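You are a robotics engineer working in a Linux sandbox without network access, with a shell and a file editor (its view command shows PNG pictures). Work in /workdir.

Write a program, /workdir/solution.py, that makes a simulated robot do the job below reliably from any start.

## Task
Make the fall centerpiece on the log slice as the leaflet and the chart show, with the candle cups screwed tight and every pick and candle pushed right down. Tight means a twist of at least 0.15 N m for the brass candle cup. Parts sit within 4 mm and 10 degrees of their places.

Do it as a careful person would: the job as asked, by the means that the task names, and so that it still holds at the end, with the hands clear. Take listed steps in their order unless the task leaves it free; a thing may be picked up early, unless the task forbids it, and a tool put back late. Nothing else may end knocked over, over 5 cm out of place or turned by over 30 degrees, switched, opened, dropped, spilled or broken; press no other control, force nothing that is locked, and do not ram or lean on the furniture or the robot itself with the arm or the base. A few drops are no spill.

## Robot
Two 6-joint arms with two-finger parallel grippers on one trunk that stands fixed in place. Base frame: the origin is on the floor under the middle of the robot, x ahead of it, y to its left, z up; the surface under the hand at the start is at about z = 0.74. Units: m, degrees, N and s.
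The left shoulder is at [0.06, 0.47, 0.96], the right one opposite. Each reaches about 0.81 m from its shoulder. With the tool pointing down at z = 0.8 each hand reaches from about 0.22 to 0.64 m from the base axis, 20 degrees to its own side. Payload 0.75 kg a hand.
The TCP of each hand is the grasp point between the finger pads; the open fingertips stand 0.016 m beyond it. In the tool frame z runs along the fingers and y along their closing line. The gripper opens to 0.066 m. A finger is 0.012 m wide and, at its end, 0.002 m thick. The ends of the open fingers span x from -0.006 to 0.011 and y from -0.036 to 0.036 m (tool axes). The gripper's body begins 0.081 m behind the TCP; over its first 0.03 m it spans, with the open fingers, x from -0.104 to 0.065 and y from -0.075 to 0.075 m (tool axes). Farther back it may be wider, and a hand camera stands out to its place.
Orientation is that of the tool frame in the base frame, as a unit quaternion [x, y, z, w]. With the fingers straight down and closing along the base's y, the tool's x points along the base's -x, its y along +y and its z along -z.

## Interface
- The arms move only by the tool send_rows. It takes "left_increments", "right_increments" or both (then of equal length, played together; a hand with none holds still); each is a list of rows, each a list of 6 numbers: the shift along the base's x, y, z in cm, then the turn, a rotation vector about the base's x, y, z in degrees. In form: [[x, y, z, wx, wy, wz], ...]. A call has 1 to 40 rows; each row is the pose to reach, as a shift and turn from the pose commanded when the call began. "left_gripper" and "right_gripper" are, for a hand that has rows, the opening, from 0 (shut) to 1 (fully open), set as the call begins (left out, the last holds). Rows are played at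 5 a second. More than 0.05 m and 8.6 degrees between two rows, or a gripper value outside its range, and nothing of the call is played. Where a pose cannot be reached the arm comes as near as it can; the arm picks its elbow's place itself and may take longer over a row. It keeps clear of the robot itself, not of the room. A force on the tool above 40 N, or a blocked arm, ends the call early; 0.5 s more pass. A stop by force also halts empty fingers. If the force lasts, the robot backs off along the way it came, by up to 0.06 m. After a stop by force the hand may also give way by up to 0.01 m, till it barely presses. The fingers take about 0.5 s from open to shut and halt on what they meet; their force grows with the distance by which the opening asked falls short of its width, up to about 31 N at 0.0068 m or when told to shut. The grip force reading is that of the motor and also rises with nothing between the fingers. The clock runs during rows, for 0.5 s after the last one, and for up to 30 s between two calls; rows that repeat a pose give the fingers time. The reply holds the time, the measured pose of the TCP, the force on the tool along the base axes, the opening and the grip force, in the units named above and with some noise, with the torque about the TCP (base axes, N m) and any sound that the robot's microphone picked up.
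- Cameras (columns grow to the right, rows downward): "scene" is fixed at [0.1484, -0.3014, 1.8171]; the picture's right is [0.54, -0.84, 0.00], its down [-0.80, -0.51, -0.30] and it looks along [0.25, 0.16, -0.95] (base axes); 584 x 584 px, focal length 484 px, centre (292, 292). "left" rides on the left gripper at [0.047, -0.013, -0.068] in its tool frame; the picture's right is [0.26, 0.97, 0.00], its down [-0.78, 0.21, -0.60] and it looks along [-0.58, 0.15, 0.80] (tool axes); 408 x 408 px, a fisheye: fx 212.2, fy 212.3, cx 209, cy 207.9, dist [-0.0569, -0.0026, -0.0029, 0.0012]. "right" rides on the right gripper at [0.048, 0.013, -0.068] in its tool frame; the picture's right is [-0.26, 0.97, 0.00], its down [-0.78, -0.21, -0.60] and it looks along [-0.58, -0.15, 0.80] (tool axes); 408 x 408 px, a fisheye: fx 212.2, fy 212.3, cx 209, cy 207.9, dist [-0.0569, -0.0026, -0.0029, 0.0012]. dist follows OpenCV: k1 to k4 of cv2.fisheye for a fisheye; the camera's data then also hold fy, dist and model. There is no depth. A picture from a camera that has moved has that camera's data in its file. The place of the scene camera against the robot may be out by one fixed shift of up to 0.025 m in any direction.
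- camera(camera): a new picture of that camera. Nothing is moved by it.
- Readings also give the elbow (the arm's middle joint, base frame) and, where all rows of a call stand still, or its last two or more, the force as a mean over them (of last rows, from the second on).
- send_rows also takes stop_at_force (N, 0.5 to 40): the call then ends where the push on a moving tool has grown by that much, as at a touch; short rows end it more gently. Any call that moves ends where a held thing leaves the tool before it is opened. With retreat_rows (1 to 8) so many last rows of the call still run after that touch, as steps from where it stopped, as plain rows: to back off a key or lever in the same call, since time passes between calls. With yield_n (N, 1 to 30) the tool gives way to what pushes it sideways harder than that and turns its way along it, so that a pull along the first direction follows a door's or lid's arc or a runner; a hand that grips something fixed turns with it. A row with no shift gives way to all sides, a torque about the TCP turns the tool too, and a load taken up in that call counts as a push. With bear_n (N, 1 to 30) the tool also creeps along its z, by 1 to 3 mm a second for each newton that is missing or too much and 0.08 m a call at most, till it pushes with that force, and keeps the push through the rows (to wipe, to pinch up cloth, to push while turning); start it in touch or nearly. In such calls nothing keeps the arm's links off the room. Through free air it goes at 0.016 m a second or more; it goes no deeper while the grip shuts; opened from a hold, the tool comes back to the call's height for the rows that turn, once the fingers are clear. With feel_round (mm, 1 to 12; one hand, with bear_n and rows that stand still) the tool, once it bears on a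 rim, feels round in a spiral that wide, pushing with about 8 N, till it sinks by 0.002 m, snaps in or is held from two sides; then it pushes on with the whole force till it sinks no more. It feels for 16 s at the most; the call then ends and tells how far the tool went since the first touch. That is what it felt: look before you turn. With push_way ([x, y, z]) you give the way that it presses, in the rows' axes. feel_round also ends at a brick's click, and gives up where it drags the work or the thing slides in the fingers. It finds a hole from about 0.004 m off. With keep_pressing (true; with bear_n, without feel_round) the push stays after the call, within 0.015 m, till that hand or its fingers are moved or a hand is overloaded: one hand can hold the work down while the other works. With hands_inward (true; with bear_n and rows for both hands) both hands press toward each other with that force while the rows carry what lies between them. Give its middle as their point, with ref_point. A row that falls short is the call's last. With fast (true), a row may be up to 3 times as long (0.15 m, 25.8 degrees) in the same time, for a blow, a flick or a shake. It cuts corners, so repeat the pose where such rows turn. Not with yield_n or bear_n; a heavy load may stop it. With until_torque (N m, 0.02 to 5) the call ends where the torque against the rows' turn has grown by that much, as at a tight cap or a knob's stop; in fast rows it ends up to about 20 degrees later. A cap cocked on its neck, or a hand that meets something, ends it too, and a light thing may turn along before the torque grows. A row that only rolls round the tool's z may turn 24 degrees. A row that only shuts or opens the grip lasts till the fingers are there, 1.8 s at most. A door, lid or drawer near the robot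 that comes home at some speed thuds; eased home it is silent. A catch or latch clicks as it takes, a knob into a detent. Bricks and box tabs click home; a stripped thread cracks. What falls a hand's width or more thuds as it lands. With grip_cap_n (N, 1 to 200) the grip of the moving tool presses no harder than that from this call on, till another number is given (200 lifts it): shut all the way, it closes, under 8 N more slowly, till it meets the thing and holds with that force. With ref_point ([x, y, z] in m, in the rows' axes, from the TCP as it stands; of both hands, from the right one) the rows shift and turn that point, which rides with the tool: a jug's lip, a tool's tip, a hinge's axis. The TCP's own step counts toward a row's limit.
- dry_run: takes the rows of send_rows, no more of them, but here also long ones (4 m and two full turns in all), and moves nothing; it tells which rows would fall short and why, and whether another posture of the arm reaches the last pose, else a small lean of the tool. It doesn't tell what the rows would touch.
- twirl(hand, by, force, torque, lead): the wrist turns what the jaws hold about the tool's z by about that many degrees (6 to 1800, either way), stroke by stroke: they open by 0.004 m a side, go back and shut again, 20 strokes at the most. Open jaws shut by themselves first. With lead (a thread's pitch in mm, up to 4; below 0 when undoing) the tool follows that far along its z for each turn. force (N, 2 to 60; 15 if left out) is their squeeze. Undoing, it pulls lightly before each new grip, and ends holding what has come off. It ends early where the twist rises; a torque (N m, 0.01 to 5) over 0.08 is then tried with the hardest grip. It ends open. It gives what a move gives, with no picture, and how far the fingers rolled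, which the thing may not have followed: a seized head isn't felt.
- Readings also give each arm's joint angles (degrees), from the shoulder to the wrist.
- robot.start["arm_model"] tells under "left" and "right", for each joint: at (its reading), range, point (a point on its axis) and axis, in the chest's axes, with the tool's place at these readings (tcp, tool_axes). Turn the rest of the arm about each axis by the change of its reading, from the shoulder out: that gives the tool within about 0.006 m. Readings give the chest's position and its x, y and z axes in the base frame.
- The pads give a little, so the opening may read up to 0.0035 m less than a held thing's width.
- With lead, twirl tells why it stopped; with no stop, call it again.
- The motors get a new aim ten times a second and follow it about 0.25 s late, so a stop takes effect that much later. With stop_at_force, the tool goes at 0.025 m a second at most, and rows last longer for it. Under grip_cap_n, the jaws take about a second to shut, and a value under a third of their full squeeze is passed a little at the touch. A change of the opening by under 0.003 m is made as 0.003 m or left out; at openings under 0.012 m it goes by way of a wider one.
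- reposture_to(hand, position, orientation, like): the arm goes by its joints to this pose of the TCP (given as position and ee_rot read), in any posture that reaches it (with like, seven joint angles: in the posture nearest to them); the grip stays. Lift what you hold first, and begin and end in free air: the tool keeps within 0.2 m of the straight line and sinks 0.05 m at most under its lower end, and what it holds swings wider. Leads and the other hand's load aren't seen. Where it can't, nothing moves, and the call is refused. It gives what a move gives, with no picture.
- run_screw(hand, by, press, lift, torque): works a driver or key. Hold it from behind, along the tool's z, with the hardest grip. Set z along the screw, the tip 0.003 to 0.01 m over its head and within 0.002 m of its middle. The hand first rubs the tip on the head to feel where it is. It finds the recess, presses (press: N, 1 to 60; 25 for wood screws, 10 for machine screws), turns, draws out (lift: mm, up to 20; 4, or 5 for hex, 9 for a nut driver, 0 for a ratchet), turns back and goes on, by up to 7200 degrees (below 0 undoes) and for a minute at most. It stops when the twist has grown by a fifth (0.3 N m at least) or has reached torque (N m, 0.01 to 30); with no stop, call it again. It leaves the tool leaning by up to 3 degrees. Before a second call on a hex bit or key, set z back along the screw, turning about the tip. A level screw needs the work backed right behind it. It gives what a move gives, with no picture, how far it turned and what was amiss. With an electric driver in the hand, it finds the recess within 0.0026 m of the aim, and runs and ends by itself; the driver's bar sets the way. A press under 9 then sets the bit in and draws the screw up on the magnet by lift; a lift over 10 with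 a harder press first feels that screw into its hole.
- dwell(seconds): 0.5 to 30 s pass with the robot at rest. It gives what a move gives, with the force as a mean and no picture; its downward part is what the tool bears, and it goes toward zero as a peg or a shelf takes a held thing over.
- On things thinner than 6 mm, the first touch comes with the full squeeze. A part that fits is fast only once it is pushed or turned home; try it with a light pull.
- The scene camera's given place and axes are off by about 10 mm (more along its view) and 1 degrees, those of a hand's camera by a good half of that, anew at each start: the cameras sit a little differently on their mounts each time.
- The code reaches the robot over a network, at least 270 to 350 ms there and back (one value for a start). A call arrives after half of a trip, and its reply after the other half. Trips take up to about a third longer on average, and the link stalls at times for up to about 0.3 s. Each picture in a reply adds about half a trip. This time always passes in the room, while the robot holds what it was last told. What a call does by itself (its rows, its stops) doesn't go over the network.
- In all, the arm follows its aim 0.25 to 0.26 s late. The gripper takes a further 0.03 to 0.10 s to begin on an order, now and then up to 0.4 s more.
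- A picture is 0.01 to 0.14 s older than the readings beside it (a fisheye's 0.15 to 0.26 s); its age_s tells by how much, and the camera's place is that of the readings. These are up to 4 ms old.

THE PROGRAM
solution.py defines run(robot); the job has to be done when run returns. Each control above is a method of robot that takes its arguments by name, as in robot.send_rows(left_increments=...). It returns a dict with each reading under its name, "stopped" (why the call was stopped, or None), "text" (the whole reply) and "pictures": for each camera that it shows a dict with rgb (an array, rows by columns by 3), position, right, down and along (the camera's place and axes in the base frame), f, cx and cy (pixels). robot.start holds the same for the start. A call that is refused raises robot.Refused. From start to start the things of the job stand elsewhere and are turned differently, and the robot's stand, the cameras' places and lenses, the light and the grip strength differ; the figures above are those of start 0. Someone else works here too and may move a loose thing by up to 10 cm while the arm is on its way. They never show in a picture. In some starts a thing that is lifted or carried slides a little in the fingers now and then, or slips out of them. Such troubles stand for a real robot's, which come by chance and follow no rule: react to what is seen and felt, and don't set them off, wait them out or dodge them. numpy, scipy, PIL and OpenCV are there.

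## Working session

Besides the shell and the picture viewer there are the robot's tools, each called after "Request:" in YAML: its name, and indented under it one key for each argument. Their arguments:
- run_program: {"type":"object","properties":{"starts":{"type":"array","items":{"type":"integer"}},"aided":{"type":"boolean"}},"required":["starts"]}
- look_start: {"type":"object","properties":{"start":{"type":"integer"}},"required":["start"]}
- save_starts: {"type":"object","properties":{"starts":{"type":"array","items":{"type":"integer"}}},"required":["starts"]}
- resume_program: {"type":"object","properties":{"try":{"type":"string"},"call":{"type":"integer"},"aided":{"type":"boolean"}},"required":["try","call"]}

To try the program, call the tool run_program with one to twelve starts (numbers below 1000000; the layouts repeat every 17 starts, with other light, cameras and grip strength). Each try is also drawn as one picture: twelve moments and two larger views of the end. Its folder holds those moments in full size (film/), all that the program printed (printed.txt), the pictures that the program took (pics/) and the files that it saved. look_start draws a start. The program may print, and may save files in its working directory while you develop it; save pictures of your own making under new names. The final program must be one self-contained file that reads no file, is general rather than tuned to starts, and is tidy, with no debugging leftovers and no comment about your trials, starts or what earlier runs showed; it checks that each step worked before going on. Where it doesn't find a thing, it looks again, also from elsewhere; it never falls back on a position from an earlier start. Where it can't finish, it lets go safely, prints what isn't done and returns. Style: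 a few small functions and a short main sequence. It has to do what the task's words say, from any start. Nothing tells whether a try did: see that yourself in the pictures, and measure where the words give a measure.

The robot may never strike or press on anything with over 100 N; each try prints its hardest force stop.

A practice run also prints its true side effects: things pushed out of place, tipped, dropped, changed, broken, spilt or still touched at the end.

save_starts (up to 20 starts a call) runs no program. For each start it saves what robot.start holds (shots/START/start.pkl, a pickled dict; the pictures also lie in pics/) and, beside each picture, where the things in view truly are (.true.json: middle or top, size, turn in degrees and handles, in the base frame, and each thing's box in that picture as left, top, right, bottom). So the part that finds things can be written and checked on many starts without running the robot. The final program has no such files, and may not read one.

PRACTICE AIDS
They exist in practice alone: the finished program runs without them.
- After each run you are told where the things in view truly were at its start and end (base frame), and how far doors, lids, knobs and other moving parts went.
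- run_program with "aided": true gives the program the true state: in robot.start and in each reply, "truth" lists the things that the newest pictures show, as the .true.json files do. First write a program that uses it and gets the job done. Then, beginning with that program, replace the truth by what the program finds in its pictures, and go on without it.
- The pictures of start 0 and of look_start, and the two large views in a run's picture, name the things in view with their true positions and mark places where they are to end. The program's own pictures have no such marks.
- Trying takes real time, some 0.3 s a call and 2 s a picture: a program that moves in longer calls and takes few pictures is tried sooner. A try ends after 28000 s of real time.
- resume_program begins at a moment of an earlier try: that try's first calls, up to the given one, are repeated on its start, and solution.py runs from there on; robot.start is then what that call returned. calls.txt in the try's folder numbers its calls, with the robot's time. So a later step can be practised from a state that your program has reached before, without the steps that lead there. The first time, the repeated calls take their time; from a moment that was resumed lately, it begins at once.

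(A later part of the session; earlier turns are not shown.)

```bash
cd /workdir; cat src/a_geometry.py src/b_arm.py
```

```text
"""Makes the fall centerpiece on the log slice."""
from functools import lru_cache
from itertools import takewhile

import cv2
import numpy as np
from scipy import ndimage
from scipy.optimize import least_squares
from scipy.spatial.distance import cdist
from scipy.spatial.transform import Rotation

TABLE_Z = 0.74
RACK_Z = 0.768
LOG_Z = 0.772
LOG_RADIUS = 0.15
UP = np.array([0.0, 0.0, 1.0])
STATION = np.array([0.33, 0.0, 1.04])  # where the hands meet


class Trouble(Exception):
    """A step did not work."""


# ---------------------------------------------------------------- geometry

def unit(v):
    v = np.asarray(v, float)
    return v / (np.linalg.norm(v, axis=-1, keepdims=True) + 1e-12)


def norm(v):
    return np.linalg.norm(v, axis=-1)


def angle(a, b):
    """Degrees between two directions."""
    return np.degrees(np.arccos(np.clip(np.sum(unit(a) * unit(b), -1), -1, 1)))


def turn(vector):
    return cv2.Rodrigues(np.array(vector, float))[0]


def turn_vector(R):
    return cv2.Rodrigues(np.ascontiguousarray(R))[0].ravel()


def rot_y(a):
    c, s = np.cos(a), np.sin(a)
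    return np.array([[c, 0, s], [0, 1, 0], [-s, 0, c]])


def rot_z(a):
    c, s = np.cos(a), np.sin(a)
    return np.array([[c, -s, 0], [s, c, 0], [0, 0, 1]])


def pose(p, R=np.eye(3)):
    T = np.eye(4)
    T[:3, :3], T[:3, 3] = R, p
    return T


def pose6(v):
    return pose(v[:3], turn(v[3:6]))


def inverse(T):
    return pose(-T[:3, :3].T @ T[:3, 3], T[:3, :3].T)


def apply(T, points):
    return np.asarray(points) @ T[:3, :3].T + T[:3, 3]


def shifted(T, by):
    return pose(T[:3, 3] + by, T[:3, :3])


def backed(T, by):
    return T @ pose([0, 0, -by])


def align(a, b):
    """The smallest turn that takes direction a to direction b."""
    return turn(unit(np.cross(a, b)) * np.radians(angle(a, b)))


def hand_turn(heading, lean=0.0):
    """Tool axes: fingers down, then leant by `lean` toward `heading`, the camera's way of looking."""
    return rot_z(np.radians(heading)) @ rot_y(np.radians(180 - lean))


def heading_of(v):
    return np.degrees(np.arctan2(v[1], v[0]))


def level(heading):
    return np.array([np.cos(np.radians(heading)), np.sin(np.radians(heading)), 0.0])


def across(axis):
    """Two unit vectors square to the axis."""
    u = unit(np.cross(axis, UP if abs(axis[2]) < 0.9 else [1, 0, 0]))
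    return u, np.cross(axis, u)


def ring(radius, degrees):
    """Points of the log's frame at these angles from the sign's slot."""
    a = np.radians(degrees)
    return -radius * np.c_[np.cos(a), np.sin(a), 0 * a]


HOLE_ANGLES = 32 + 26.9 * np.arange(6)
HOLES = ring(0.12, np.r_[0, HOLE_ANGLES, -HOLE_ANGLES])
STUDS = ring(0.042, [60, 180, -60])


# -------------------------------------------------------------- kinematics

SIDE = {"left": 1, "right": -1}
LINKS = np.array([[0, 0, 0], [0.05955, 0, 0.3], [0, 0, 0.2], [0, 0, 0.1], [0, 0, 0.1047], [0, 0, 0.0951]])
JOINT_TURNS = (rot_z, rot_y, rot_y, rot_z, rot_y, rot_z)
JOINT_LOW = np.radians([-170, -100, 30, -120, 14, -168])
JOINT_HIGH = np.radians([170, 67, 160, 120, 120, 168])
JOINT_PLAY = np.radians([0.25, 0.52, 0.32, 0.07, 0.1, 0.18])
STIFFNESS = np.array([73, 235, 280, 40, 87, 8.0])
MOUNTS = {"left": [0.0486, -0.0135, -0.0676, -0.5433, -0.4165, 1.264],
          "right": [0.0479, 0.0126, -0.0672, -0.4486, -0.5817, 1.7588]}


def shoulder(hand):
    return np.array([0.06, 0.47 * SIDE[hand], 0.96])


def chain(hand, q):
    """The places of the joints, and the tool's pose."""
    R, points = np.eye(3), [shoulder(hand)]
    for joint, link, a in zip(JOINT_TURNS, LINKS, q):
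        R = R @ joint(a)
        points.append(points[-1] + R @ link)
    return np.array(points), pose(points[-1], R)


def forward(hand, q):
    return chain(hand, q)[1]


def backward(hand, T):
    """Joint angles for a tool pose, elbow up; None beyond reach."""
    w = T[:3, 3] - 0.1998 * T[:3, 2] - shoulder(hand)
    upper, fore, bend = np.hypot(0.05955, 0.3), 0.3, np.arctan2(0.05955, 0.3)
    c = (w @ w - upper ** 2 - fore ** 2) / (2 * upper * fore)
    if abs(c) > 1:
        return None
    e = np.arccos(c)
    q1 = np.arctan2(w[1], w[0])
    q2 = np.arctan2(np.hypot(w[0], w[1]), w[2]) - np.arctan2(fore * np.sin(e), upper + fore * c) - bend
    M = (rot_z(q1) @ rot_y(q2 + e + bend)).T @ T[:3, :3]
    return np.array([q1, q2, e + bend, np.arctan2(M[1, 2], M[0, 2]),
                     np.arccos(np.clip(M[2, 2], -1, 1)), np.arctan2(M[2, 1], -M[2, 0])])


def reach(hand, T):
    """Joint angles for a pose that lies well within the joints' ranges, else None."""
    q = backward(hand, T)
    return q if q is not None and (q > JOINT_LOW).all() and (q < JOINT_HIGH).all() else None


def joint_error(q, model):
    """True less read joint angles: fixed offsets, and a part that goes with the weight on each joint."""
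    up = (rot_y(q[1] + q[2]) @ rot_z(q[3]) @ rot_y(q[4]))[2]
    fore = np.sin(q[1] + q[2])
    loads = [0, np.sin(q[1]), fore, fore * np.sin(q[3]) * np.sin(q[4]), up[0], 0]
    return model[:6] + model[12:18] * loads


def jacobian(hand, q, point):
    """How a point that rides on the tool, and the tool's turn, follow the joints (6 by 6)."""
    places, R, columns = chain(hand, q)[0], np.eye(3), []
    for joint, place, a in zip(JOINT_TURNS, places, q):
        axis = R[:, 1 if joint is rot_y else 2]
        columns.append(np.r_[np.cross(axis, point - place), axis])
        R = R @ joint(a)
    return np.array(columns).T


def sag(hand, q, push=0.0):
    """How far the joints have to be aimed beyond these angles to bear the arm's weight, less a downward push."""
    places, tool = chain(hand, q)
    upper = jacobian(hand, q, places[2])[2] * (np.arange(6) < 2)
    return (5.0 * upper + (6.6 - push) * jacobian(hand, q, apply(tool, [0, 0, -0.13]))[2]) / STIFFNESS
# ------------------------------------------------------- arms and cameras

class View:
    """A picture from a hand's camera, and where the camera truly was."""

    def __init__(self, arm, picture):
        self.arm, self.q, self.rgb = arm, arm.q, picture["rgb"]
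        self.hands = [(arm.other.tool, arm.other.width)]
        self.focal = np.array([picture["f"], picture["fy"]])
        self.centre = np.array([picture["cx"], picture["cy"]])
        self.dist = np.array(picture["dist"])
        u, _, v = np.linalg.svd(np.array([picture["right"], picture["down"], picture["along"]]).T)
        self.told = inverse(forward(arm.hand, arm.q)) @ pose(picture["position"], u @ v)
        self.tool, self.T = self.poses(arm.model)
        self.hands.append((self.tool, arm.width))

    def poses(self, model):
        """Where the tool and the camera were by this model of the arm's errors."""
        mount = pose6(MOUNTS[self.arm.hand])
        tool = forward(self.arm.hand, self.q + joint_error(self.q, model)) @ self.told @ inverse(mount)
        return tool, tool @ pose6(model[6:12]) @ mount

    def stretch(self, t):
        k, t2 = self.dist, t * t
        return 1 + t2 * (k[0] + t2 * (k[1] + t2 * (k[2] + t2 * k[3])))

    def project(self, points, T=None):
        p = apply(inverse(self.T if T is None else T), points)
        r = np.hypot(p[..., 0], p[..., 1]) + 1e-12
        t = np.minimum(np.arctan2(r, p[..., 2]), 1.5)
        return p[..., :2] * (t * self.stretch(t) / r)[..., None] * self.focal + self.centre

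    def rays(self, pixels):
        x = (np.asarray(pixels, float) - self.centre) / self.focal
        t = bent = norm(x) + 1e-12
        for _ in range(10):
            t = np.minimum(bent / self.stretch(t), 1.5)
        return np.concatenate([x * (np.sin(t) / bent)[..., None], np.cos(t)[..., None]], -1) @ self.T[:3, :3].T

    def on_level(self, pixels, z):
        d = self.rays(pixels)
        return self.T[:3, 3] + d * ((z - self.T[2, 3]) / np.minimum(d[..., 2], -1e-3))[..., None]


class Arm:
    """One arm, moved by its true pose: `model` holds the errors of its joints and of its camera's mount."""

    USUAL = np.r_[np.zeros(12), np.radians([0, 0.35, 0.1, 0.6, 0.65, 0])]
    SPREAD = np.r_[np.radians([2, 1.5, 1, 3, 3, 3]), [0.01] * 3, np.radians([0.5] * 3),
                   np.radians([0.001, 0.15, 0.2, 0.15, 0.15, 0.001])]

    def __init__(self, robot, hand):
        self.robot, self.hand = robot, hand
        self.model = self.USUAL
        self.other = None
        self.white = np.full(3, 120.0)
        self.read(robot.start)
        self.aim = self.at_rest

    def read(self, reply):
        self.reply = reply
        self.q = np.radians(np.delete(reply[self.hand + "_joint angles"], 2))
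        self.q[[0, 3, 5]] *= -SIDE[self.hand]
        told = pose(reply[self.hand + "_position"], Rotation.from_quat(reply[self.hand + "_ee_rot"]).as_matrix())
        finer = backward(self.hand, told)
        if finer is not None and np.abs(finer - self.q).max() < 0.02:
            self.q = finer
        self.width = reply[self.hand + "_gripper_width"]
        self.force = np.array(reply[self.hand + "_force"])

    @property
    def joints(self):
        return self.q + joint_error(self.q, self.model)

    @property
    def tool(self):
        return forward(self.hand, self.joints)

    @property
    def at_rest(self):
        """The joints' aims that keep the arm where it is."""
        return self.q + sag(self.hand, self.q)

    @property
    def camera_mount(self):
        return pose6(self.model[6:12]) @ pose6(MOUNTS[self.hand])

    def play(self, aims, opening=None, **options):
        """Aims the joints at these angles, one set a row. False if the arm was stopped or fell short."""
        if opening is not None:
            options[self.hand + "_gripper"] = float(np.clip(opening / 0.066, 0, 1))
        for first in range(0, len(aims), 40):
            start = forward(self.hand, self.aim)
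            rows = [np.r_[100 * (T[:3, 3] - start[:3, 3]), np.degrees(turn_vector(T[:3, :3] @ start[:3, :3].T))].tolist()
                    for T in (forward(self.hand, q) for q in aims[first:first + 40])]
            try:
                reply = self.robot.send_rows(**{self.hand + "_increments": rows}, **options)
            except self.robot.Refused as refusal:
                raise Trouble("a move was refused (%s)" % refusal)
            self.read(reply)
            self.other.read(reply)
            self.aim = aims[first:first + 40][-1]
            if "out of reach" in reply["text"]: note("OUT OF REACH", extra(reply))
            if reply["stopped"]:  # a stop takes back the aims of both arms
                self.other.aim = self.other.at_rest
            if reply["stopped"] or "out of reach" in reply["text"]:
                self.aim = self.at_rest
                return False
        return True

    def look(self):
        return View(self, self.robot.camera(camera=self.hand)["pictures"][self.hand])

    def follow(self, path, rest=1, push=0.0, **options):
        """Takes the joints from the first of these true angles through the rest, each aimed ahead by its
        friction, with a downward push of so many newtons. False if the arm was stopped."""
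        path = np.array([q - joint_error(q, self.model) for q in path])
        slack, aims = np.clip(self.aim - self.at_rest, -JOINT_PLAY - 0.008, JOINT_PLAY + 0.008), [self.aim]
        for q, step, left in zip(path[1:], np.diff(path, axis=0), path[-1] - path):
            way = np.sign(np.where(np.abs(step) > 0.002, step, left * (np.abs(left) > 0.6 * JOINT_PLAY)))
            slack = np.where((way != 0) & (slack * way < JOINT_PLAY), JOINT_PLAY * way, slack)
            aim = q + sag(self.hand, q, push) + slack
            change = inverse(forward(self.hand, aims[-1])) @ forward(self.hand, aim)
            count = int(max(norm(change[:3, 3]) / 0.035, norm(turn_vector(change[:3, :3])) / 0.125)) + 1
            aims += list(np.linspace(aims[-1], aim, count + 1)[1:])
        return self.play(aims[1:] + aims[-1:] * rest, **options)

    def swing(self, q, **options):
        """Moves by the joints, in free air."""
        start = self.joints
        poses = [forward(self.hand, start + s * (q - start)) for s in np.linspace(0, 1, 11)]
        need = max(max(norm(b[:3, 3] - a[:3, 3]) / 0.024, norm(turn_vector(b[:3, :3] @ a[:3, :3].T)) / 0.085)
                   for a, b in zip(poses, poses[1:]))
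        self.aim = np.clip(self.aim, self.at_rest - JOINT_PLAY - 0.012, self.at_rest + JOINT_PLAY + 0.012)
        return self.follow([start + s * (q - start) for s in eased(int(10 * need) + 2)], **options)

    def line(self, T, step=0.012, **options):
        """Moves the tool along a straight line, as far as it reaches. False if it didn't get to the end."""
        start = self.tool
        shift, twist = T[:3, 3] - start[:3, 3], turn_vector(T[:3, :3] @ start[:3, :3].T)
        count = int(max(norm(shift) / step, norm(twist) / 0.08)) + 1
        path = [backward(self.hand, pose(start[:3, 3] + s * shift, turn(s * twist) @ start[:3, :3])) for s in eased(count)]
        reached = [self.joints] + list(takewhile(lambda q: q is not None, path[1:]))
        return self.follow(reached, **options) and len(reached) == len(path)

    def nudge(self, change, rest=2):
        """Changes the joints' aims by a little."""
        return self.play([self.aim + change / 2] + [self.aim + change] * rest)

    def steer(self, point, goal, down=0.0, push=0.0):
        """Joint change that brings a point of the tool over the goal, chiefly by the wrist, which has little
        friction, takes it `down` by so much and adds so many newtons of push."""
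        place = apply(self.tool, point)
        J = jacobian(self.hand, self.joints, place)
        freedom = np.array([0.15, 0.02, 0.02, 1, 1, 0.01])
        aside = freedom * (J[:2].T @ np.linalg.solve(J[:2] * freedom @ J[:2].T, 0.6 * (goal - place)[:2]))
        sink = J.T @ np.linalg.solve(J @ J.T + np.diag([1e-6] * 3 + [1e-2] * 3), [0, 0, -down, 0, 0, 0])
        return aside + sink - J[2] * push / STIFFNESS

    def lower(self, point, goal, force=5.0):
        """Lets a point of the tool straight down to the goal; stops where it meets something. Gives its height."""
        for _ in range(40):
            height = apply(self.tool, point)[2]
            off = norm((apply(self.tool, point) - goal)[:2])
            if self.force[2] > force or height < goal[2] + 0.0005:
                break
            self.nudge(self.steer(point, goal, min(height - goal[2] + 0.0005, 0.0008 if off > 0.0012 else 0.0025)))
        return apply(self.tool, point)[2]

    def grip(self, opening, force=200):
        """Opens or shuts the fingers; gives the opening that they come to."""
        self.play([self.aim] * 3, opening=opening, grip_cap_n=force)
        return self.width


def eased(count):
    s = np.linspace(0, 1, count + 1)
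    return 0.5 * s + 0.25 * (1 - np.cos(np.pi * s))
```

```bash
cd /workdir; cat src/c_log.py src/d_parts.py
```

```text
# ---------------------------------------------- the log, and calibration on it

def dark_spots(rgb):
    """Middles of the small dark spots that have bare wood all round them."""
    rgb = rgb.astype(np.float32)
    grey = rgb @ np.float32([0.5, 0.4, 0.1])
    ground = cv2.morphologyEx(cv2.GaussianBlur(grey, (0, 0), 0.7), cv2.MORPH_CLOSE, disc(11))
    count, labels, stats, _ = cv2.connectedComponentsWithStats(((grey < 0.7 * ground) & (ground > 45)).astype(np.uint8))
    spots = []
    for i in range(1, count):
        x, y, w, h, area = stats[i]
        if area < 3 or max(w, h) > 44 or min(x, y) < 4 or max(x + w, y + h) > len(grey) - 4:
            continue
        box = np.s_[y - 4:y + h + 4, x - 4:x + w + 4]
        spot = (labels[box] == i).astype(np.uint8)
        near, wider, widest = (cv2.dilate(spot, np.ones((n, n), np.uint8)) > 0 for n in (3, 5, 7))
        rim, rim_grey = rgb[box][widest & ~wider], grey[box][widest & ~wider]
        red, green, blue = rim.T
        wood = (red > 1.15 * blue) & (red > green) & (green > 0.66 * red) & (rim_grey > 0.7 * np.median(rim_grey))
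        weight = np.clip(0.85 - grey[box] / (np.median(rim_grey) + 1), 0, 0.6) * near
        if wood.mean() > 0.95 and weight.max() > 0.2:
            rows, columns = np.mgrid[box]
            spots.append([np.average(columns, weights=weight), np.average(rows, weights=weight)])
    return np.array(spots).reshape(-1, 2)


def disc(radius):
    return cv2.getStructuringElement(cv2.MORPH_ELLIPSE, (2 * radius + 1, 2 * radius + 1))


def match_holes(view, spots, log, gates=(12, 6, 2), stiffness=(10, 3)):
    """Pairs spots with the log's holes, from a rough pose: the pose, the holes' numbers, their pixels."""
    x, weights = np.zeros(6), np.repeat(stiffness, 3)
    for gate in gates:
        gaps = norm(view.project(apply(log @ pose6(x), HOLES))[:, None] - spots[None])
        holes = np.flatnonzero(gaps.min(1, initial=1e3) < gate)
        if len(holes) < 3:
            return log, holes[:0], spots[:0]
        seen = spots[gaps[holes].argmin(1)]
        x = least_squares(lambda x: np.r_[(view.project(apply(log @ pose6(x), HOLES[holes])) - seen).ravel(),
                                          x * weights], x, loss="soft_l1", f_scale=0.5).x
    good = norm(view.project(apply(log @ pose6(x), HOLES[holes])) - seen) < 0.8
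    return log @ pose6(x), holes[good], seen[good]


def search_log(view, roughly=None):
    """Finds the ring of holes anywhere in a picture; `roughly`, a pose of the log, narrows its turn."""
    spots = dark_spots(view.rgb)
    places = view.on_level(spots, LOG_Z)
    guesses = []
    for a in places:
        for b in places:
            half = norm(b - a) / 2
            if 0.04 < half < 0.118:
                centre = (a + b) / 2 + np.cross(UP, unit(b - a)) * np.sqrt(0.12 ** 2 - half ** 2)
                guesses.append((np.maximum(0, 1 - np.abs(norm(places - centre) - 0.12) / 0.015).sum(), centre, a))
    best = (None, [], [])
    for _, centre, spot in sorted(guesses, key=lambda g: -g[0])[:3]:
        for hole in HOLES:
            R = rot_z(np.radians(heading_of(spot - centre) - heading_of(hole)))
            if roughly is None or angle(R[:, 0], roughly[:3, 0]) < 14:
                best = max(best, match_holes(view, spots, pose(centre, R), (16, 8, 3, 2)), key=lambda m: len(m[1]))
    return best


def camera_pose(arm, target, heading, lean, roll, distance, sight=(-0.33, 0, 0.94)):
    """The tool's pose from which its camera sees the target along `sight`, a direction in the tool's axes."""
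    R = turn(level(heading) * np.radians(roll)) @ hand_turn(heading, lean)
    return pose(target - R @ (unit(sight) * distance + arm.camera_mount[:3, 3]), R)


def within_reach(arm, T, lowest):
    """Joint angles for this pose, lifted and drawn toward the shoulder as far as need be."""
    T = shifted(T, UP * max(0, lowest - T[2, 3]))
    for _ in range(40):
        q = reach(arm.hand, T)
        if q is not None:
            return q
        T = shifted(T, 0.01 * unit(shoulder(arm.hand) - T[:3, 3]) * [1, 1, 0])
    return None


def park(arm):
    """Draws the arm back to its own side."""
    home = backward(arm.hand, pose([0.30, 0.47 * SIDE[arm.hand], 1.05], hand_turn(0)))
    risen = within_reach(arm, arm.tool, 0.97)
    if arm.tool[2, 3] < 0.96 and risen is not None:
        arm.line(forward(arm.hand, risen), step=0.02)
    if np.abs(home - arm.joints).max() > 0.05:
        arm.swing(home)


def at_station(arm, roll, point=np.zeros(3)):
    """The pose in which a hand points at the other, its last joint at `roll`, with a point of it at the station."""
    R = hand_turn(-90 * SIDE[arm.hand], 55)
    if roll is not None:
        R = R @ rot_z(np.radians(roll) - backward(arm.hand, pose(STATION, R))[5])
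    return pose(STATION - R @ point, R)


def flat(log):
    return pose(np.r_[log[:2, 3], LOG_Z], rot_z(np.radians(heading_of(log[:3, 0]))))


def find_log(arm):
    """Looks about for the log's ring of holes, then squarely at it; gives the log's rough pose."""
    for x, y in ((0.42, -0.08), (0.42, 0.05), (0.42, -0.22), (0.30, -0.08), (0.54, -0.08)):
        target = np.array([x, y, LOG_Z])
        for distance in (0.36, 0.28, 0.32):
            outward = heading_of(target - shoulder(arm.hand))
            arm.swing(within_reach(arm, camera_pose(arm, target, outward, 10, 0, distance), 0.95), rest=3)
            log, holes, _ = search_log(arm.look())
            if len(holes) >= 11 and 0 in holes:
                return flat(log)
            if len(holes) < 5:
                break
            target = flat(log)[:3, 3]
    raise Trouble("the log slice is not to be seen")


CALIBRATION_POSES = (
    (0, 0, 0, 0.26), (0, 30, 0, 0.30), (40, 25, 15, 0.24), (80, 0, 25, 0.22), (115, -20, 0, 0.25),
    (70, -25, -15, 0.30), (30, -20, 0, 0.22), (0, 5, -30, 0.24), (0, 35, 0, 0.22), (0, 5, 30, 0.24),
    (-30, -20, 0, 0.32), (-70, -25, 15, 0.22), (-115, -20, 0, 0.28), (-80, 0, -25, 0.24), (-40, 25, -15, 0.22),
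    (0, 15, 0, 0.36))


def sight_log(arm, log):
    """Looks at the log in many postures; gives (view, holes, pixels) for each."""
    sightings = []
    outward = heading_of(log[:3, 3] - shoulder(arm.hand))
    poses = [camera_pose(arm, log[:3, 3], outward + heading, *rest) for heading, *rest in CALIBRATION_POSES]
    for T in poses + [at_station(arm, roll) for roll in (165, 115, 65, -65, -115, -165)]:
        q = within_reach(arm, T, 0.93)
        if q is not None:
            arm.swing(q, rest=3)
            view = arm.look()
            _, holes, pixels = search_log(view, log)
            if len(holes) >= 6:
                sightings.append((view, holes, pixels))
    return sightings


def fit_arms(arms, sightings, log):
    """Fits both arms' errors and the log's place to the sightings; gives the log's pose and each one's misfit."""
    def unpack(x):
        models = {arm: Arm.USUAL + Arm.SPREAD * m for arm, m in zip(arms, x[3:].reshape(2, -1))}
        return models, log @ pose([0.05 * x[0], 0.05 * x[1], 0], rot_z(0.2 * x[2]))

    def misfits(x):
        models, place = unpack(x)
        return [(view.project(apply(place, HOLES[holes]), view.poses(models[view.arm])[1]) - pixels).ravel()
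                for view, holes, pixels in sightings]

    x = np.r_[0, 0, 0, np.concatenate([(arm.model - Arm.USUAL) / Arm.SPREAD for arm in arms])]
    for loss in ("soft_l1", "cauchy"):
        x = least_squares(lambda x: np.concatenate(misfits(x) + [0.7 * x]), x, loss=loss, max_nfev=40).x
    models, place = unpack(x)
    for arm in arms:
        arm.model = models[arm]
    return place, np.array([np.std(m) for m in misfits(x)])


def calibrate(arms):
    """Learns each arm's errors from its pictures of the log's holes; gives the log's pose."""
    for _ in range(3):
        sightings, log = [], None
        for arm in arms:
            arm.model = Arm.USUAL
            park(arm.other)
            log = find_log(arm) if log is None else log
            sightings.append(sight_log(arm, log))
        if min(map(len, sightings)) >= 8:
            log, misfits = fit_arms(arms, sum(sightings, []), log)
            note("calibration", misfits.round(2), log[:3, 3], heading_of(log[:3, 0]), [arm.model for arm in arms])
            if np.percentile(misfits, 85) < 0.8:
                return log
    raise Trouble("the arms could not be calibrated")
# ------------------------------------------------------------------- parts
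# A part's frame lies where it is gripped; its z points to the end that goes into the hole.

def solid(*rings):
    """Points on a solid of revolution, from (z, radius) in mm."""
    a = np.radians(np.arange(0, 360, 22.5))
    return np.vstack([np.c_[r * np.cos(a), r * np.sin(a), z + 0 * a] for z, r in rings]) / 1000


def block(x, y, z):
    """The corners of a box, from its spans in mm."""
    return np.stack(np.meshgrid(x, y, z), -1).reshape(-1, 3) / 1000


class Kind:
    """A sort of part: its head's colour and shape, how far its tip lies, its foot's colour and shape."""

    def __init__(self, name, count, colour, head, tip, squeeze, foot=None, foot_colour="green"):
        self.name, self.count, self.colour, self.head, self.squeeze = name, count, colour, head, squeeze
        self.tip = np.array([0, 0, tip / 1000])
        self.radius = norm(head[:, :2]).max()
        self.is_pick = foot is None
        self.foot = solid((tip - 22, 2), (tip, 2)) if foot is None else foot
        self.foot_colour = foot_colour
        self.body = np.vstack([self.head, self.foot])
        self.push = {"candle": 16, "candle cup": 4}.get(name, 9)


ROSE_HEAD = solid((-13, 12), (-4, 23), (4, 22), (11, 8))
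PUMPKIN = Kind("pumpkin", 4, "orange", solid((-15, 11), (-9, 19), (0, 21), (9, 19), (15, 11)), 40, 25)
RED_ROSE = Kind("red rose", 2, "red", ROSE_HEAD, 42, 14)
WHITE_ROSE = Kind("white rose", 2, "white", ROSE_HEAD, 42, 14)
HYDRANGEA = Kind("hydrangea", 2, "green", solid((-20, 7), (-12, 18), (0, 22), (12, 18), (19, 7)), 47, 14)
CONE = Kind("pine cone", 2, "brown", solid((-27, 5), (-12, 17), (5, 21), (18, 11)), 49, 25)
SIGN = Kind("sign", 1, "slate", block((-29, 29), (-3, 3), (-17.5, 17.5)), 43.5, 30,
            block((-8, 8), (-1.3, 1.3), (17.5, 43.5)), "wood")
CUP = Kind("candle cup", 3, "gold", solid((-10, 14.5), (23, 13.5)), 23, 30, solid((13, 13.5), (23, 13.5)), "brass")
CANDLE = Kind("candle", 3, "gold", solid((-29, 1.5), (-15, 9.5), (50, 9.5)), 79, 25, solid((20, 9.7), (79, 9.7)), "brass")
KINDS = (CUP, SIGN, PUMPKIN, RED_ROSE, WHITE_ROSE, HYDRANGEA, CONE, CANDLE)  # in the leaflet's order


class Part:
    """A part at its pose T; or in an arm's hand, at the pose `hold` in the tool's frame."""

    def __init__(self, kind, T, likeness):
        self.kind, self.T, self.likeness = kind, T, likeness
        self.seat = self.arm = self.hold = None

    @property
    def centre(self):
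        return self.T[:3, 3]

    @property
    def axis(self):
        return self.T[:3, 2]

    @property
    def tilt(self):
        return angle(self.axis, -UP)


def distance_to(shape, T, points):
    """How far points lie outside a solid, taken as a drum (or a slab) with rounded edges."""
    p = np.abs(apply(inverse(T), points) - [0, 0, (shape[:, 2].max() + shape[:, 2].min()) / 2])
    (length, radius), height = shape[:, :2].max(0), np.ptp(shape[:, 2]) / 2
    edge = 0.7 * min(radius, height) * (len(shape) > 32)
    a = np.hypot(np.maximum(p[..., 0] - length + radius, 0), p[..., 1]) - radius + edge
    b = p[..., 2] - height + edge
    return np.hypot(np.maximum(a, 0), np.maximum(b, 0)) + np.minimum(np.maximum(a, b), 0) - edge


def pointed(T, axis):
    """The pose, turned so that its z lies along the axis."""
    return pose(T[:3, 3], align(T[:3, 2], axis + 1e-6) @ T[:3, :3])


def directions(count):
    """Unit vectors spread evenly over the sphere."""
    z, a = np.linspace(-1, 1, count), 2.39996 * np.arange(count)
    return np.c_[np.sqrt(1 - z * z) * np.cos(a), np.sqrt(1 - z * z) * np.sin(a), z]
```

```bash
cd /workdir; cat src/e_vision.py src/f_survey.py
```

```text
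# ------------------------------------------------------------------ seeing

ANY = (-9, 9)
COLOURS = {  # share of red, share of green, brightness against the table's, roughness
    "orange": ((0.48, 1), (0.283, 0.343), (0.35, 9), ANY),
    "red": ((0.40, 1), (0, 0.277), ANY, ANY),
    "green": ((0, 0.385), (0.362, 1), ANY, ANY),
    "brown": ((0.385, 0.495), (0.287, 0.347), (-9, 0.48), ANY),
    "gold": ((0.42, 1), (0.354, 1), ANY, ANY),
    "wood": ((0.365, 0.46), (0.32, 0.37), (0.5, 9), ANY),
    "slate": ((0, 0.36), (0, 0.357), (-9, 0.52), ANY),
    "brass": ((0.425, 1), (0.335, 1), ANY, ANY),
    "white": ((0, 0.355), (0, 0.357), (0.55, 9), (0.016, 9)),
}
COLOUR_BLUR = np.float32([0.02, 0.015, 0.13, 0.016])
FINGER = ((14, 10, 4), (0, 12, 12), (-20, 20, 22), (-40, 28, 30), (-75, 30, 32))  # z, half width, thickness in mm


def blur(image, sigma):
    return cv2.GaussianBlur(image, (0, 0), sigma)


def table_grey(views):
    """What the table's grey looks like in these pictures."""
    c = np.vstack([view.rgb[clear_pixels(view) > 0][::23] for view in views]) + 1.0
    return np.median(c[(c.max(1) < 1.35 * c.min(1)) & (c.mean(1) > 70)], 0)


def clear_pixels(view):
    """1 where neither the lens's edge nor a finger of either hand is in the way."""
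    size = len(view.rgb)
    clear = cv2.circle(np.zeros((size, size), np.uint8), (size // 2, size // 2), int(0.49 * size), 1, -1)
    clear[int(0.87 * size):] = 0
    for tool, width in view.hands:
        for side in (-1, 1):
            inner = 500 * width - 1.5
            cuts = [block(np.linspace(-x, x, 5), side * (inner + np.linspace(0, t, 3)), z) for z, x, t in FINGER]
            for a, b in zip(cuts, cuts[1:]):
                points = apply(tool, np.vstack([a, b]))
                if angle(points.mean(0) - view.T[:3, 3], view.T[:3, 2]) < 75:
                    cv2.fillConvexPoly(clear, cv2.convexHull(view.project(points).astype(np.int32)), 0)
    return clear.astype(np.float32)


@lru_cache(maxsize=34)
def tones(view):
    """For each pixel: the four measures of COLOURS, and whether it is clear."""
    c = (blur(view.rgb.astype(np.float32), 0.7) + 2) / np.float32(view.arm.white)
    total = c.sum(2)
    red, green, light = c[..., 0] / total, c[..., 1] / total, np.log(total)
    grey = cv2.erode(np.float32((red < 0.355) & (green < 0.357) & (total > 1.4)), disc(2))
    smooth = blur(light * grey, 2) / (blur(grey, 2) + 1e-3)
    rough = blur(np.abs(light - smooth) * grey, 2.5) / (blur(grey, 2.5) + 0.1)
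    return np.dstack([red, green, total / 3, rough]), clear_pixels(view)


def share(values, colour):
    """How far these tones are of the colour, from 0 to 1."""
    low, high = np.float32(COLOURS[colour]).T
    return np.clip(np.minimum(values - low, high - values) / COLOUR_BLUR + 0.5, 0, 1).prod(-1)


def sample(image, view, points):
    pixels = view.project(points).astype(np.float32)
    return cv2.remap(image, pixels.reshape(len(pixels), -1, 2), None, cv2.INTER_LINEAR).reshape(
        pixels.shape[:-1] + image.shape[2:])


class Patch:
    """What a view shows round a point, on a plane square to the line of sight; all in the frame `frame`."""

    def __init__(self, view, point, half, frame=np.eye(4), count=44):
        self.eye = apply(inverse(frame), view.T[:3, 3])
        self.distance = norm(point - self.eye)
        self.axes = np.array([*across(unit(point - self.eye)), unit(point - self.eye)])
        self.half, self.count, self.step = half, count, 2 * half / (count - 1)
        self.grid = np.stack(np.meshgrid(*[np.linspace(-half, half, count)] * 2), -1).reshape(-1, 2)
        points = apply(frame, point + self.grid @ self.axes[:2])
        self.tones, self.clear = (sample(image, view, points) for image in tones(view))

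    def coloured(self, colour):
        """Each sample's share of a colour; the sign's letters and a cup's hollow are filled in."""
        values = share(self.tones, colour)
        if colour in ("slate", "gold"):
            square = values.reshape(self.count, -1)
            values = cv2.morphologyEx(square, cv2.MORPH_CLOSE, disc(round(0.008 / self.step))).ravel()
        return values

    def leave_out(self, background, colours):
        """Leaves out the samples that are as in the background and of these colours there."""
        unchanged = norm((self.tones - background.tones)[:, :3] / COLOUR_BLUR[:3]) < 1.5
        for colour in colours:
            self.clear[unchanged & (share(background.tones, colour) > 0.2)] = 0

    def flat(self, points):
        p = (points - self.eye) @ self.axes.T
        return p[..., :2] * self.distance / p[..., 2:]

    def outside(self, points):
        """How far each sample lies outside the outline of a convex solid."""
        flat = self.flat(points)
        hull = flat[cv2.convexHull(np.float32(flat), returnPoints=False)[:, 0]]
        normals = unit((np.roll(hull, -1, 0) - hull)[:, ::-1] * [1, -1])
        return (self.grid @ normals.T - np.sum(hull * normals, 1)).max(1)

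    def at(self, values, points):
        """Samples' values where these points show."""
        where = (self.flat(points) + self.half) / self.step
        return ndimage.map_coordinates(values.reshape(self.count, -1), np.moveaxis(where[..., ::-1], -1, 0), order=1)


def fit_solids(patches, pieces, T, turns=(0, 0, 0), edges=(0.004, 0.0012), shift=0.01, slack=0):
    """Moves a part till its outlines match the patches. Pieces are (colour, solid, solid whose outline doesn't
    count); `turns` and `shift` tell how far its pose may be out, `slack` how far all pictures may be out sideways.
    Gives the pose and the likeness, from 0 to 1."""
    seen = np.concatenate([patch.coloured(colour) for colour, _, _ in pieces for patch in patches])
    clear = np.concatenate([patch.clear for patch in patches] * len(pieces)) > 0.5
    scale = np.r_[np.ones(3) * shift, np.radians(turns), slack]
    free = np.eye(7)[scale > 0] * scale

    def outside(x, which=1):
        x = x @ free
        return np.concatenate([np.ones(len(patch.grid)) if piece[which] is None else
                               patch.outside(apply(T @ pose6(x), piece[which]) + x[6] * patch.axes[0])
                               for piece in pieces for patch in patches])

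    x = np.zeros(len(free))
    for edge in edges:
        used = clear & (outside(x) < 0.004 + 2 * edge) & (outside(x, 2) > 0.002)
        x = least_squares(lambda x: np.r_[(np.clip(0.5 - outside(x) / (2 * edge), 0, 1) - seen)[used], x],
                          x, max_nfev=8, xtol=1e-2, ftol=1e-3, x_scale=1.0).x
    inner, outer = used & (outside(x) < -0.0005), used & (outside(x) > 0.0015)
    if slack: note("   slack %.1f mm" % (1000 * (x @ free)[6]))
    return T @ pose6(x @ free), seen[inner].sum() / (inner.sum() + 5) - seen[outer].sum() / (outer.sum() + 5)


def stem_direction(patches, kind, centre, ways):
    """Of these directions, the one along which a pick's stem shows best, and how well, from 0 to 1."""
    points = centre + ways[:, None] * (kind.tip[2] - np.array([0.016, 0.011, 0.006]))[:, None]
    found, tried = 0, 1
    for patch in patches:
        free = patch.clear * (norm(patch.grid - patch.flat(centre)) > (kind.radius + 0.002 if kind is HYDRANGEA else 0))
        free *= 1 - share(patch.tones, kind.colour) * (kind is not HYDRANGEA and kind is not WHITE_ROSE)
        found = found + patch.at(share(patch.tones, "green") * free, points).sum(1)
        tried = tried + patch.at(free, points).sum(1)
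    score = found / (tried + 0.5 * len(patches))
    return unit(np.maximum(score - 0.7 * score.max(), 0) @ ways + 1e-9 * ways[0]), score.max()


def good_views(views, point, count):
    """The views that show a point best: near, and from different sides."""
    def worth(view):
        pixel = view.project(point)
        shown = norm(pixel - view.centre) < 185 and tones(view)[1][int(pixel[1]), int(pixel[0])]
        return shown * (1.5 - 0.01 * max(0, angle(point - view.T[:3, 3], -UP) - 40)) / norm(point - view.T[:3, 3])
    return [view for view in sorted(views, key=worth, reverse=True)[:count] if worth(view) > 0]


def locate_pick(kind, views, point):
    head = [(kind.colour, kind.head, None)]
    patches = [Patch(view, point, 0.05, count=36) for view in views]
    T, likeness = fit_solids(patches, head, pose(point, hand_turn(90)), edges=(0.006, 0.002))
    if likeness < 0.4:
        return Part(kind, T, likeness)
    patches = [Patch(view, T[:3, 3], 0.048, count=56) for view in views]
    way, shown = stem_direction(patches, kind, T[:3, 3], directions(1500))
    if shown < 0.25:
        return Part(kind, T, likeness - 0.3 * (T[2, 3] < TABLE_Z + 0.02))
    both = head + [("green", kind.foot, kind.head)]
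    T, _ = fit_solids(patches, both, pointed(T, way), (30, 30, 0), (0.003, 0.0015))
    return Part(kind, T, fit_solids(patches, head, T, edges=(0.002,))[1])


def lettering(patches, T, side):
    """How much chalk shows on one face of the sign."""
    face = apply(T, block(np.linspace(-14, 14, 9), 3 * side, np.linspace(-6, 12, 7)))
    facing = [patch for patch in patches if side * unit(patch.eye - T[:3, 3]) @ T[:3, 1] > 0.25]
    return np.mean([1 - patch.at(share(patch.tones, "slate"), face) for patch in facing]) if facing else 0


def locate(kind, views, point):
    """Fits a part of this kind near the point, however it stands or lies. None if fewer than two views show it."""
    views = good_views(views, point, 6)
    if len(views) < 2:
        return None
    if kind.is_pick:
        return locate_pick(kind, views, point)
    patches = [Patch(view, point, 0.085 if kind is CANDLE else 0.05) for view in views]
    head = [(kind.colour, kind.head, solid((50, 12), (79, 12)) if kind is CANDLE else None)]
    part = Part(kind, *fit_solids(patches, head, pose(point, hand_turn(90)), (0, 0, 40 * (kind is SIGN))))
    if kind is not SIGN:
        floors = (TABLE_Z, LOG_Z + 0.002) if kind is CUP else (RACK_Z - 0.02, LOG_Z + 0.0125)
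        standing = shifted(part.T, min((z + kind.tip[2] - part.centre[2] for z in floors), key=abs) * UP)
        part.T, part.likeness = fit_solids(patches, head, standing, shift=(0.01, 0.01, 0))
    if kind is SIGN:
        front, back = (lettering(patches, part.T, side) for side in (1, -1))
        part.T = part.T @ pose([0, 0, 0], rot_z(np.pi * (back > front + 0.1)))
        part.likeness -= 0.3 * (max(front, back) < 0.15)
    return part
# ------------------------------------------------------------------ survey

def sweep(arm, log):
    """Pictures of the table on this arm's side of the log, from a grid of places above it."""
    views, side = [], SIDE[arm.hand]
    for row, y in enumerate((0.10, 0.23, 0.36, 0.49)):
        for x in (-0.18, -0.07, 0.04, 0.15)[::(-1) ** row]:
            target = np.r_[log[:2, 3] + [x, y * side], TABLE_Z]
            outward = target - shoulder(arm.hand)
            lean = np.clip(90 * (norm(outward[:2]) - 0.38), -12, 25)
            q = within_reach(arm, camera_pose(arm, target, heading_of(outward), lean, 0, 0.33, (-0.15, 0, 1)), 1.0)
            if q is not None:
                arm.swing(q, rest=3, opening=0.066)
                views.append(arm.look())
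    arm.white = table_grey(views)
    return views


def pile_up(views, layers, corner, shape, step):
    """Sums, at a lattice of points, the images that `layers` makes of each view."""
    axes = [c + s * np.arange(n) for c, n, s in zip(corner, shape, step)]
    total = np.zeros(shape + layers(views[0]).shape[2:], np.float32)
    for view in views:
        i, j = (np.flatnonzero(np.abs(axes[k] - view.T[k, 3]) < 0.33) for k in (0, 1))
        if len(i) and len(j):
            points = np.stack(np.meshgrid(axes[0][i], axes[1][j], axes[2], indexing="ij"), -1)
            total[i[0]:i[-1] + 1, j[0]:j[-1] + 1] += sample(layers(view), view, points)
    return total


def spot_parts(views, log, kind):
    """The parts of a kind that these views show, the likeliest first."""
    def layers(view):
        values, clear = tones(view)
        return np.dstack([share(values, kind.colour) * clear, clear])

    corner, step = np.r_[0.14, log[1, 3] - 0.68, 0.746], np.array([0.005, 0.005, 0.012])
    total = pile_up(views, layers, corner, (int((log[0, 3] + 0.1) / 0.005), 272, 10), step)
    coloured, size = total[..., 0] / (total[..., 1] + 0.7), 1.8 if kind.is_pick else 1.0
    blob = ndimage.gaussian_filter(coloured, (size, size, 0.5)) - ndimage.gaussian_filter(coloured, (5, 5, 0.5))
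    peaks = np.argwhere((blob == ndimage.maximum_filter(blob, (7, 7, 19))) & (blob > 0.2))
    peaks = sorted(peaks, key=lambda p: -blob[tuple(p)])[:kind.count + 5]
    found = [part for part in (locate(kind, views, corner + step * p) for p in peaks) if part]
    for part in found:
        x, _, z = part.centre
        on_the_chart = x > log[0, 3] + 0.17 + 0.58 * (z - TABLE_Z)
        too_high = z > LOG_Z + 0.01 + kind.tip[2] * np.cos(np.radians(min(part.tilt, 50)))
        too_low = min(z, apply(part.T, kind.tip)[2] + 0.022) < TABLE_Z
        part.likeness -= 0.45 * (on_the_chart or too_high or too_low or x < 0.17)
    parts = []
    for part in sorted(found, key=lambda part: -part.likeness):
        if part.likeness > 0.5 and all(norm(part.centre - p.centre) > 0.025 for p in parts):
            parts.append(part)
    return parts


def relief(views, log):
    """Heights of whatever stands on the table, from where the views' patterns agree:
    (corner, step, heights, the racks' cells)."""
    def layers(view):
        light = np.log(view.rgb.mean(2, dtype=np.float32) + 10)
        clear = cv2.erode(tones(view)[1], disc(4))
        pattern = np.tanh((blur(light, 1.8) - blur(light, 4.5)) / 0.03) * clear
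        return np.dstack([pattern, pattern ** 2, clear])

    corner, step = np.r_[0.14, log[1, 3] - 0.75, TABLE_Z], 0.005
    total, squares, count = np.moveaxis(pile_up(views, layers, corner, (120, 300, 22), [step] * 3), -1, 0)
    pairs = np.maximum(count - 1, 0)
    agreement = (ndimage.gaussian_filter(total ** 2 - squares, 1.3)
                 / (ndimage.gaussian_filter((squares + 0.15 * count) * pairs, 1.3) + 3))
    heights = ndimage.median_filter(agreement.argmax(2) * (agreement.max(2) > 0.3), 3)
    return corner, step, TABLE_Z + step * heights, racks(views, log, corner, step, heights.shape)


def racks(views, log, corner, step, shape):
    """Which cells of the table are covered by a wooden rack."""
    def layers(view):
        values, clear = tones(view)
        return np.dstack([share(values, "wood") * clear, clear])

    wood, count = np.moveaxis(pile_up(views, layers, np.r_[corner[:2], RACK_Z], shape + (1,), [step] * 3)[:, :, 0], -1, 0)
    wooden = np.uint8(wood > 0.7 * (count + 0.3))
    cv2.circle(wooden, np.rint((log[1::-1, 3] - corner[1::-1]) / step).astype(int), round(1.06 * LOG_RADIUS / step), 0, -1)
    covered = np.zeros_like(wooden)
    for outline in cv2.findContours(wooden, cv2.RETR_EXTERNAL, cv2.CHAIN_APPROX_SIMPLE)[0]:
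        if cv2.contourArea(outline) * step ** 2 > 0.012:
            cv2.fillConvexPoly(covered, np.rint(cv2.boxPoints(cv2.minAreaRect(outline))).astype(np.int32), 1)
    return covered > 0
```

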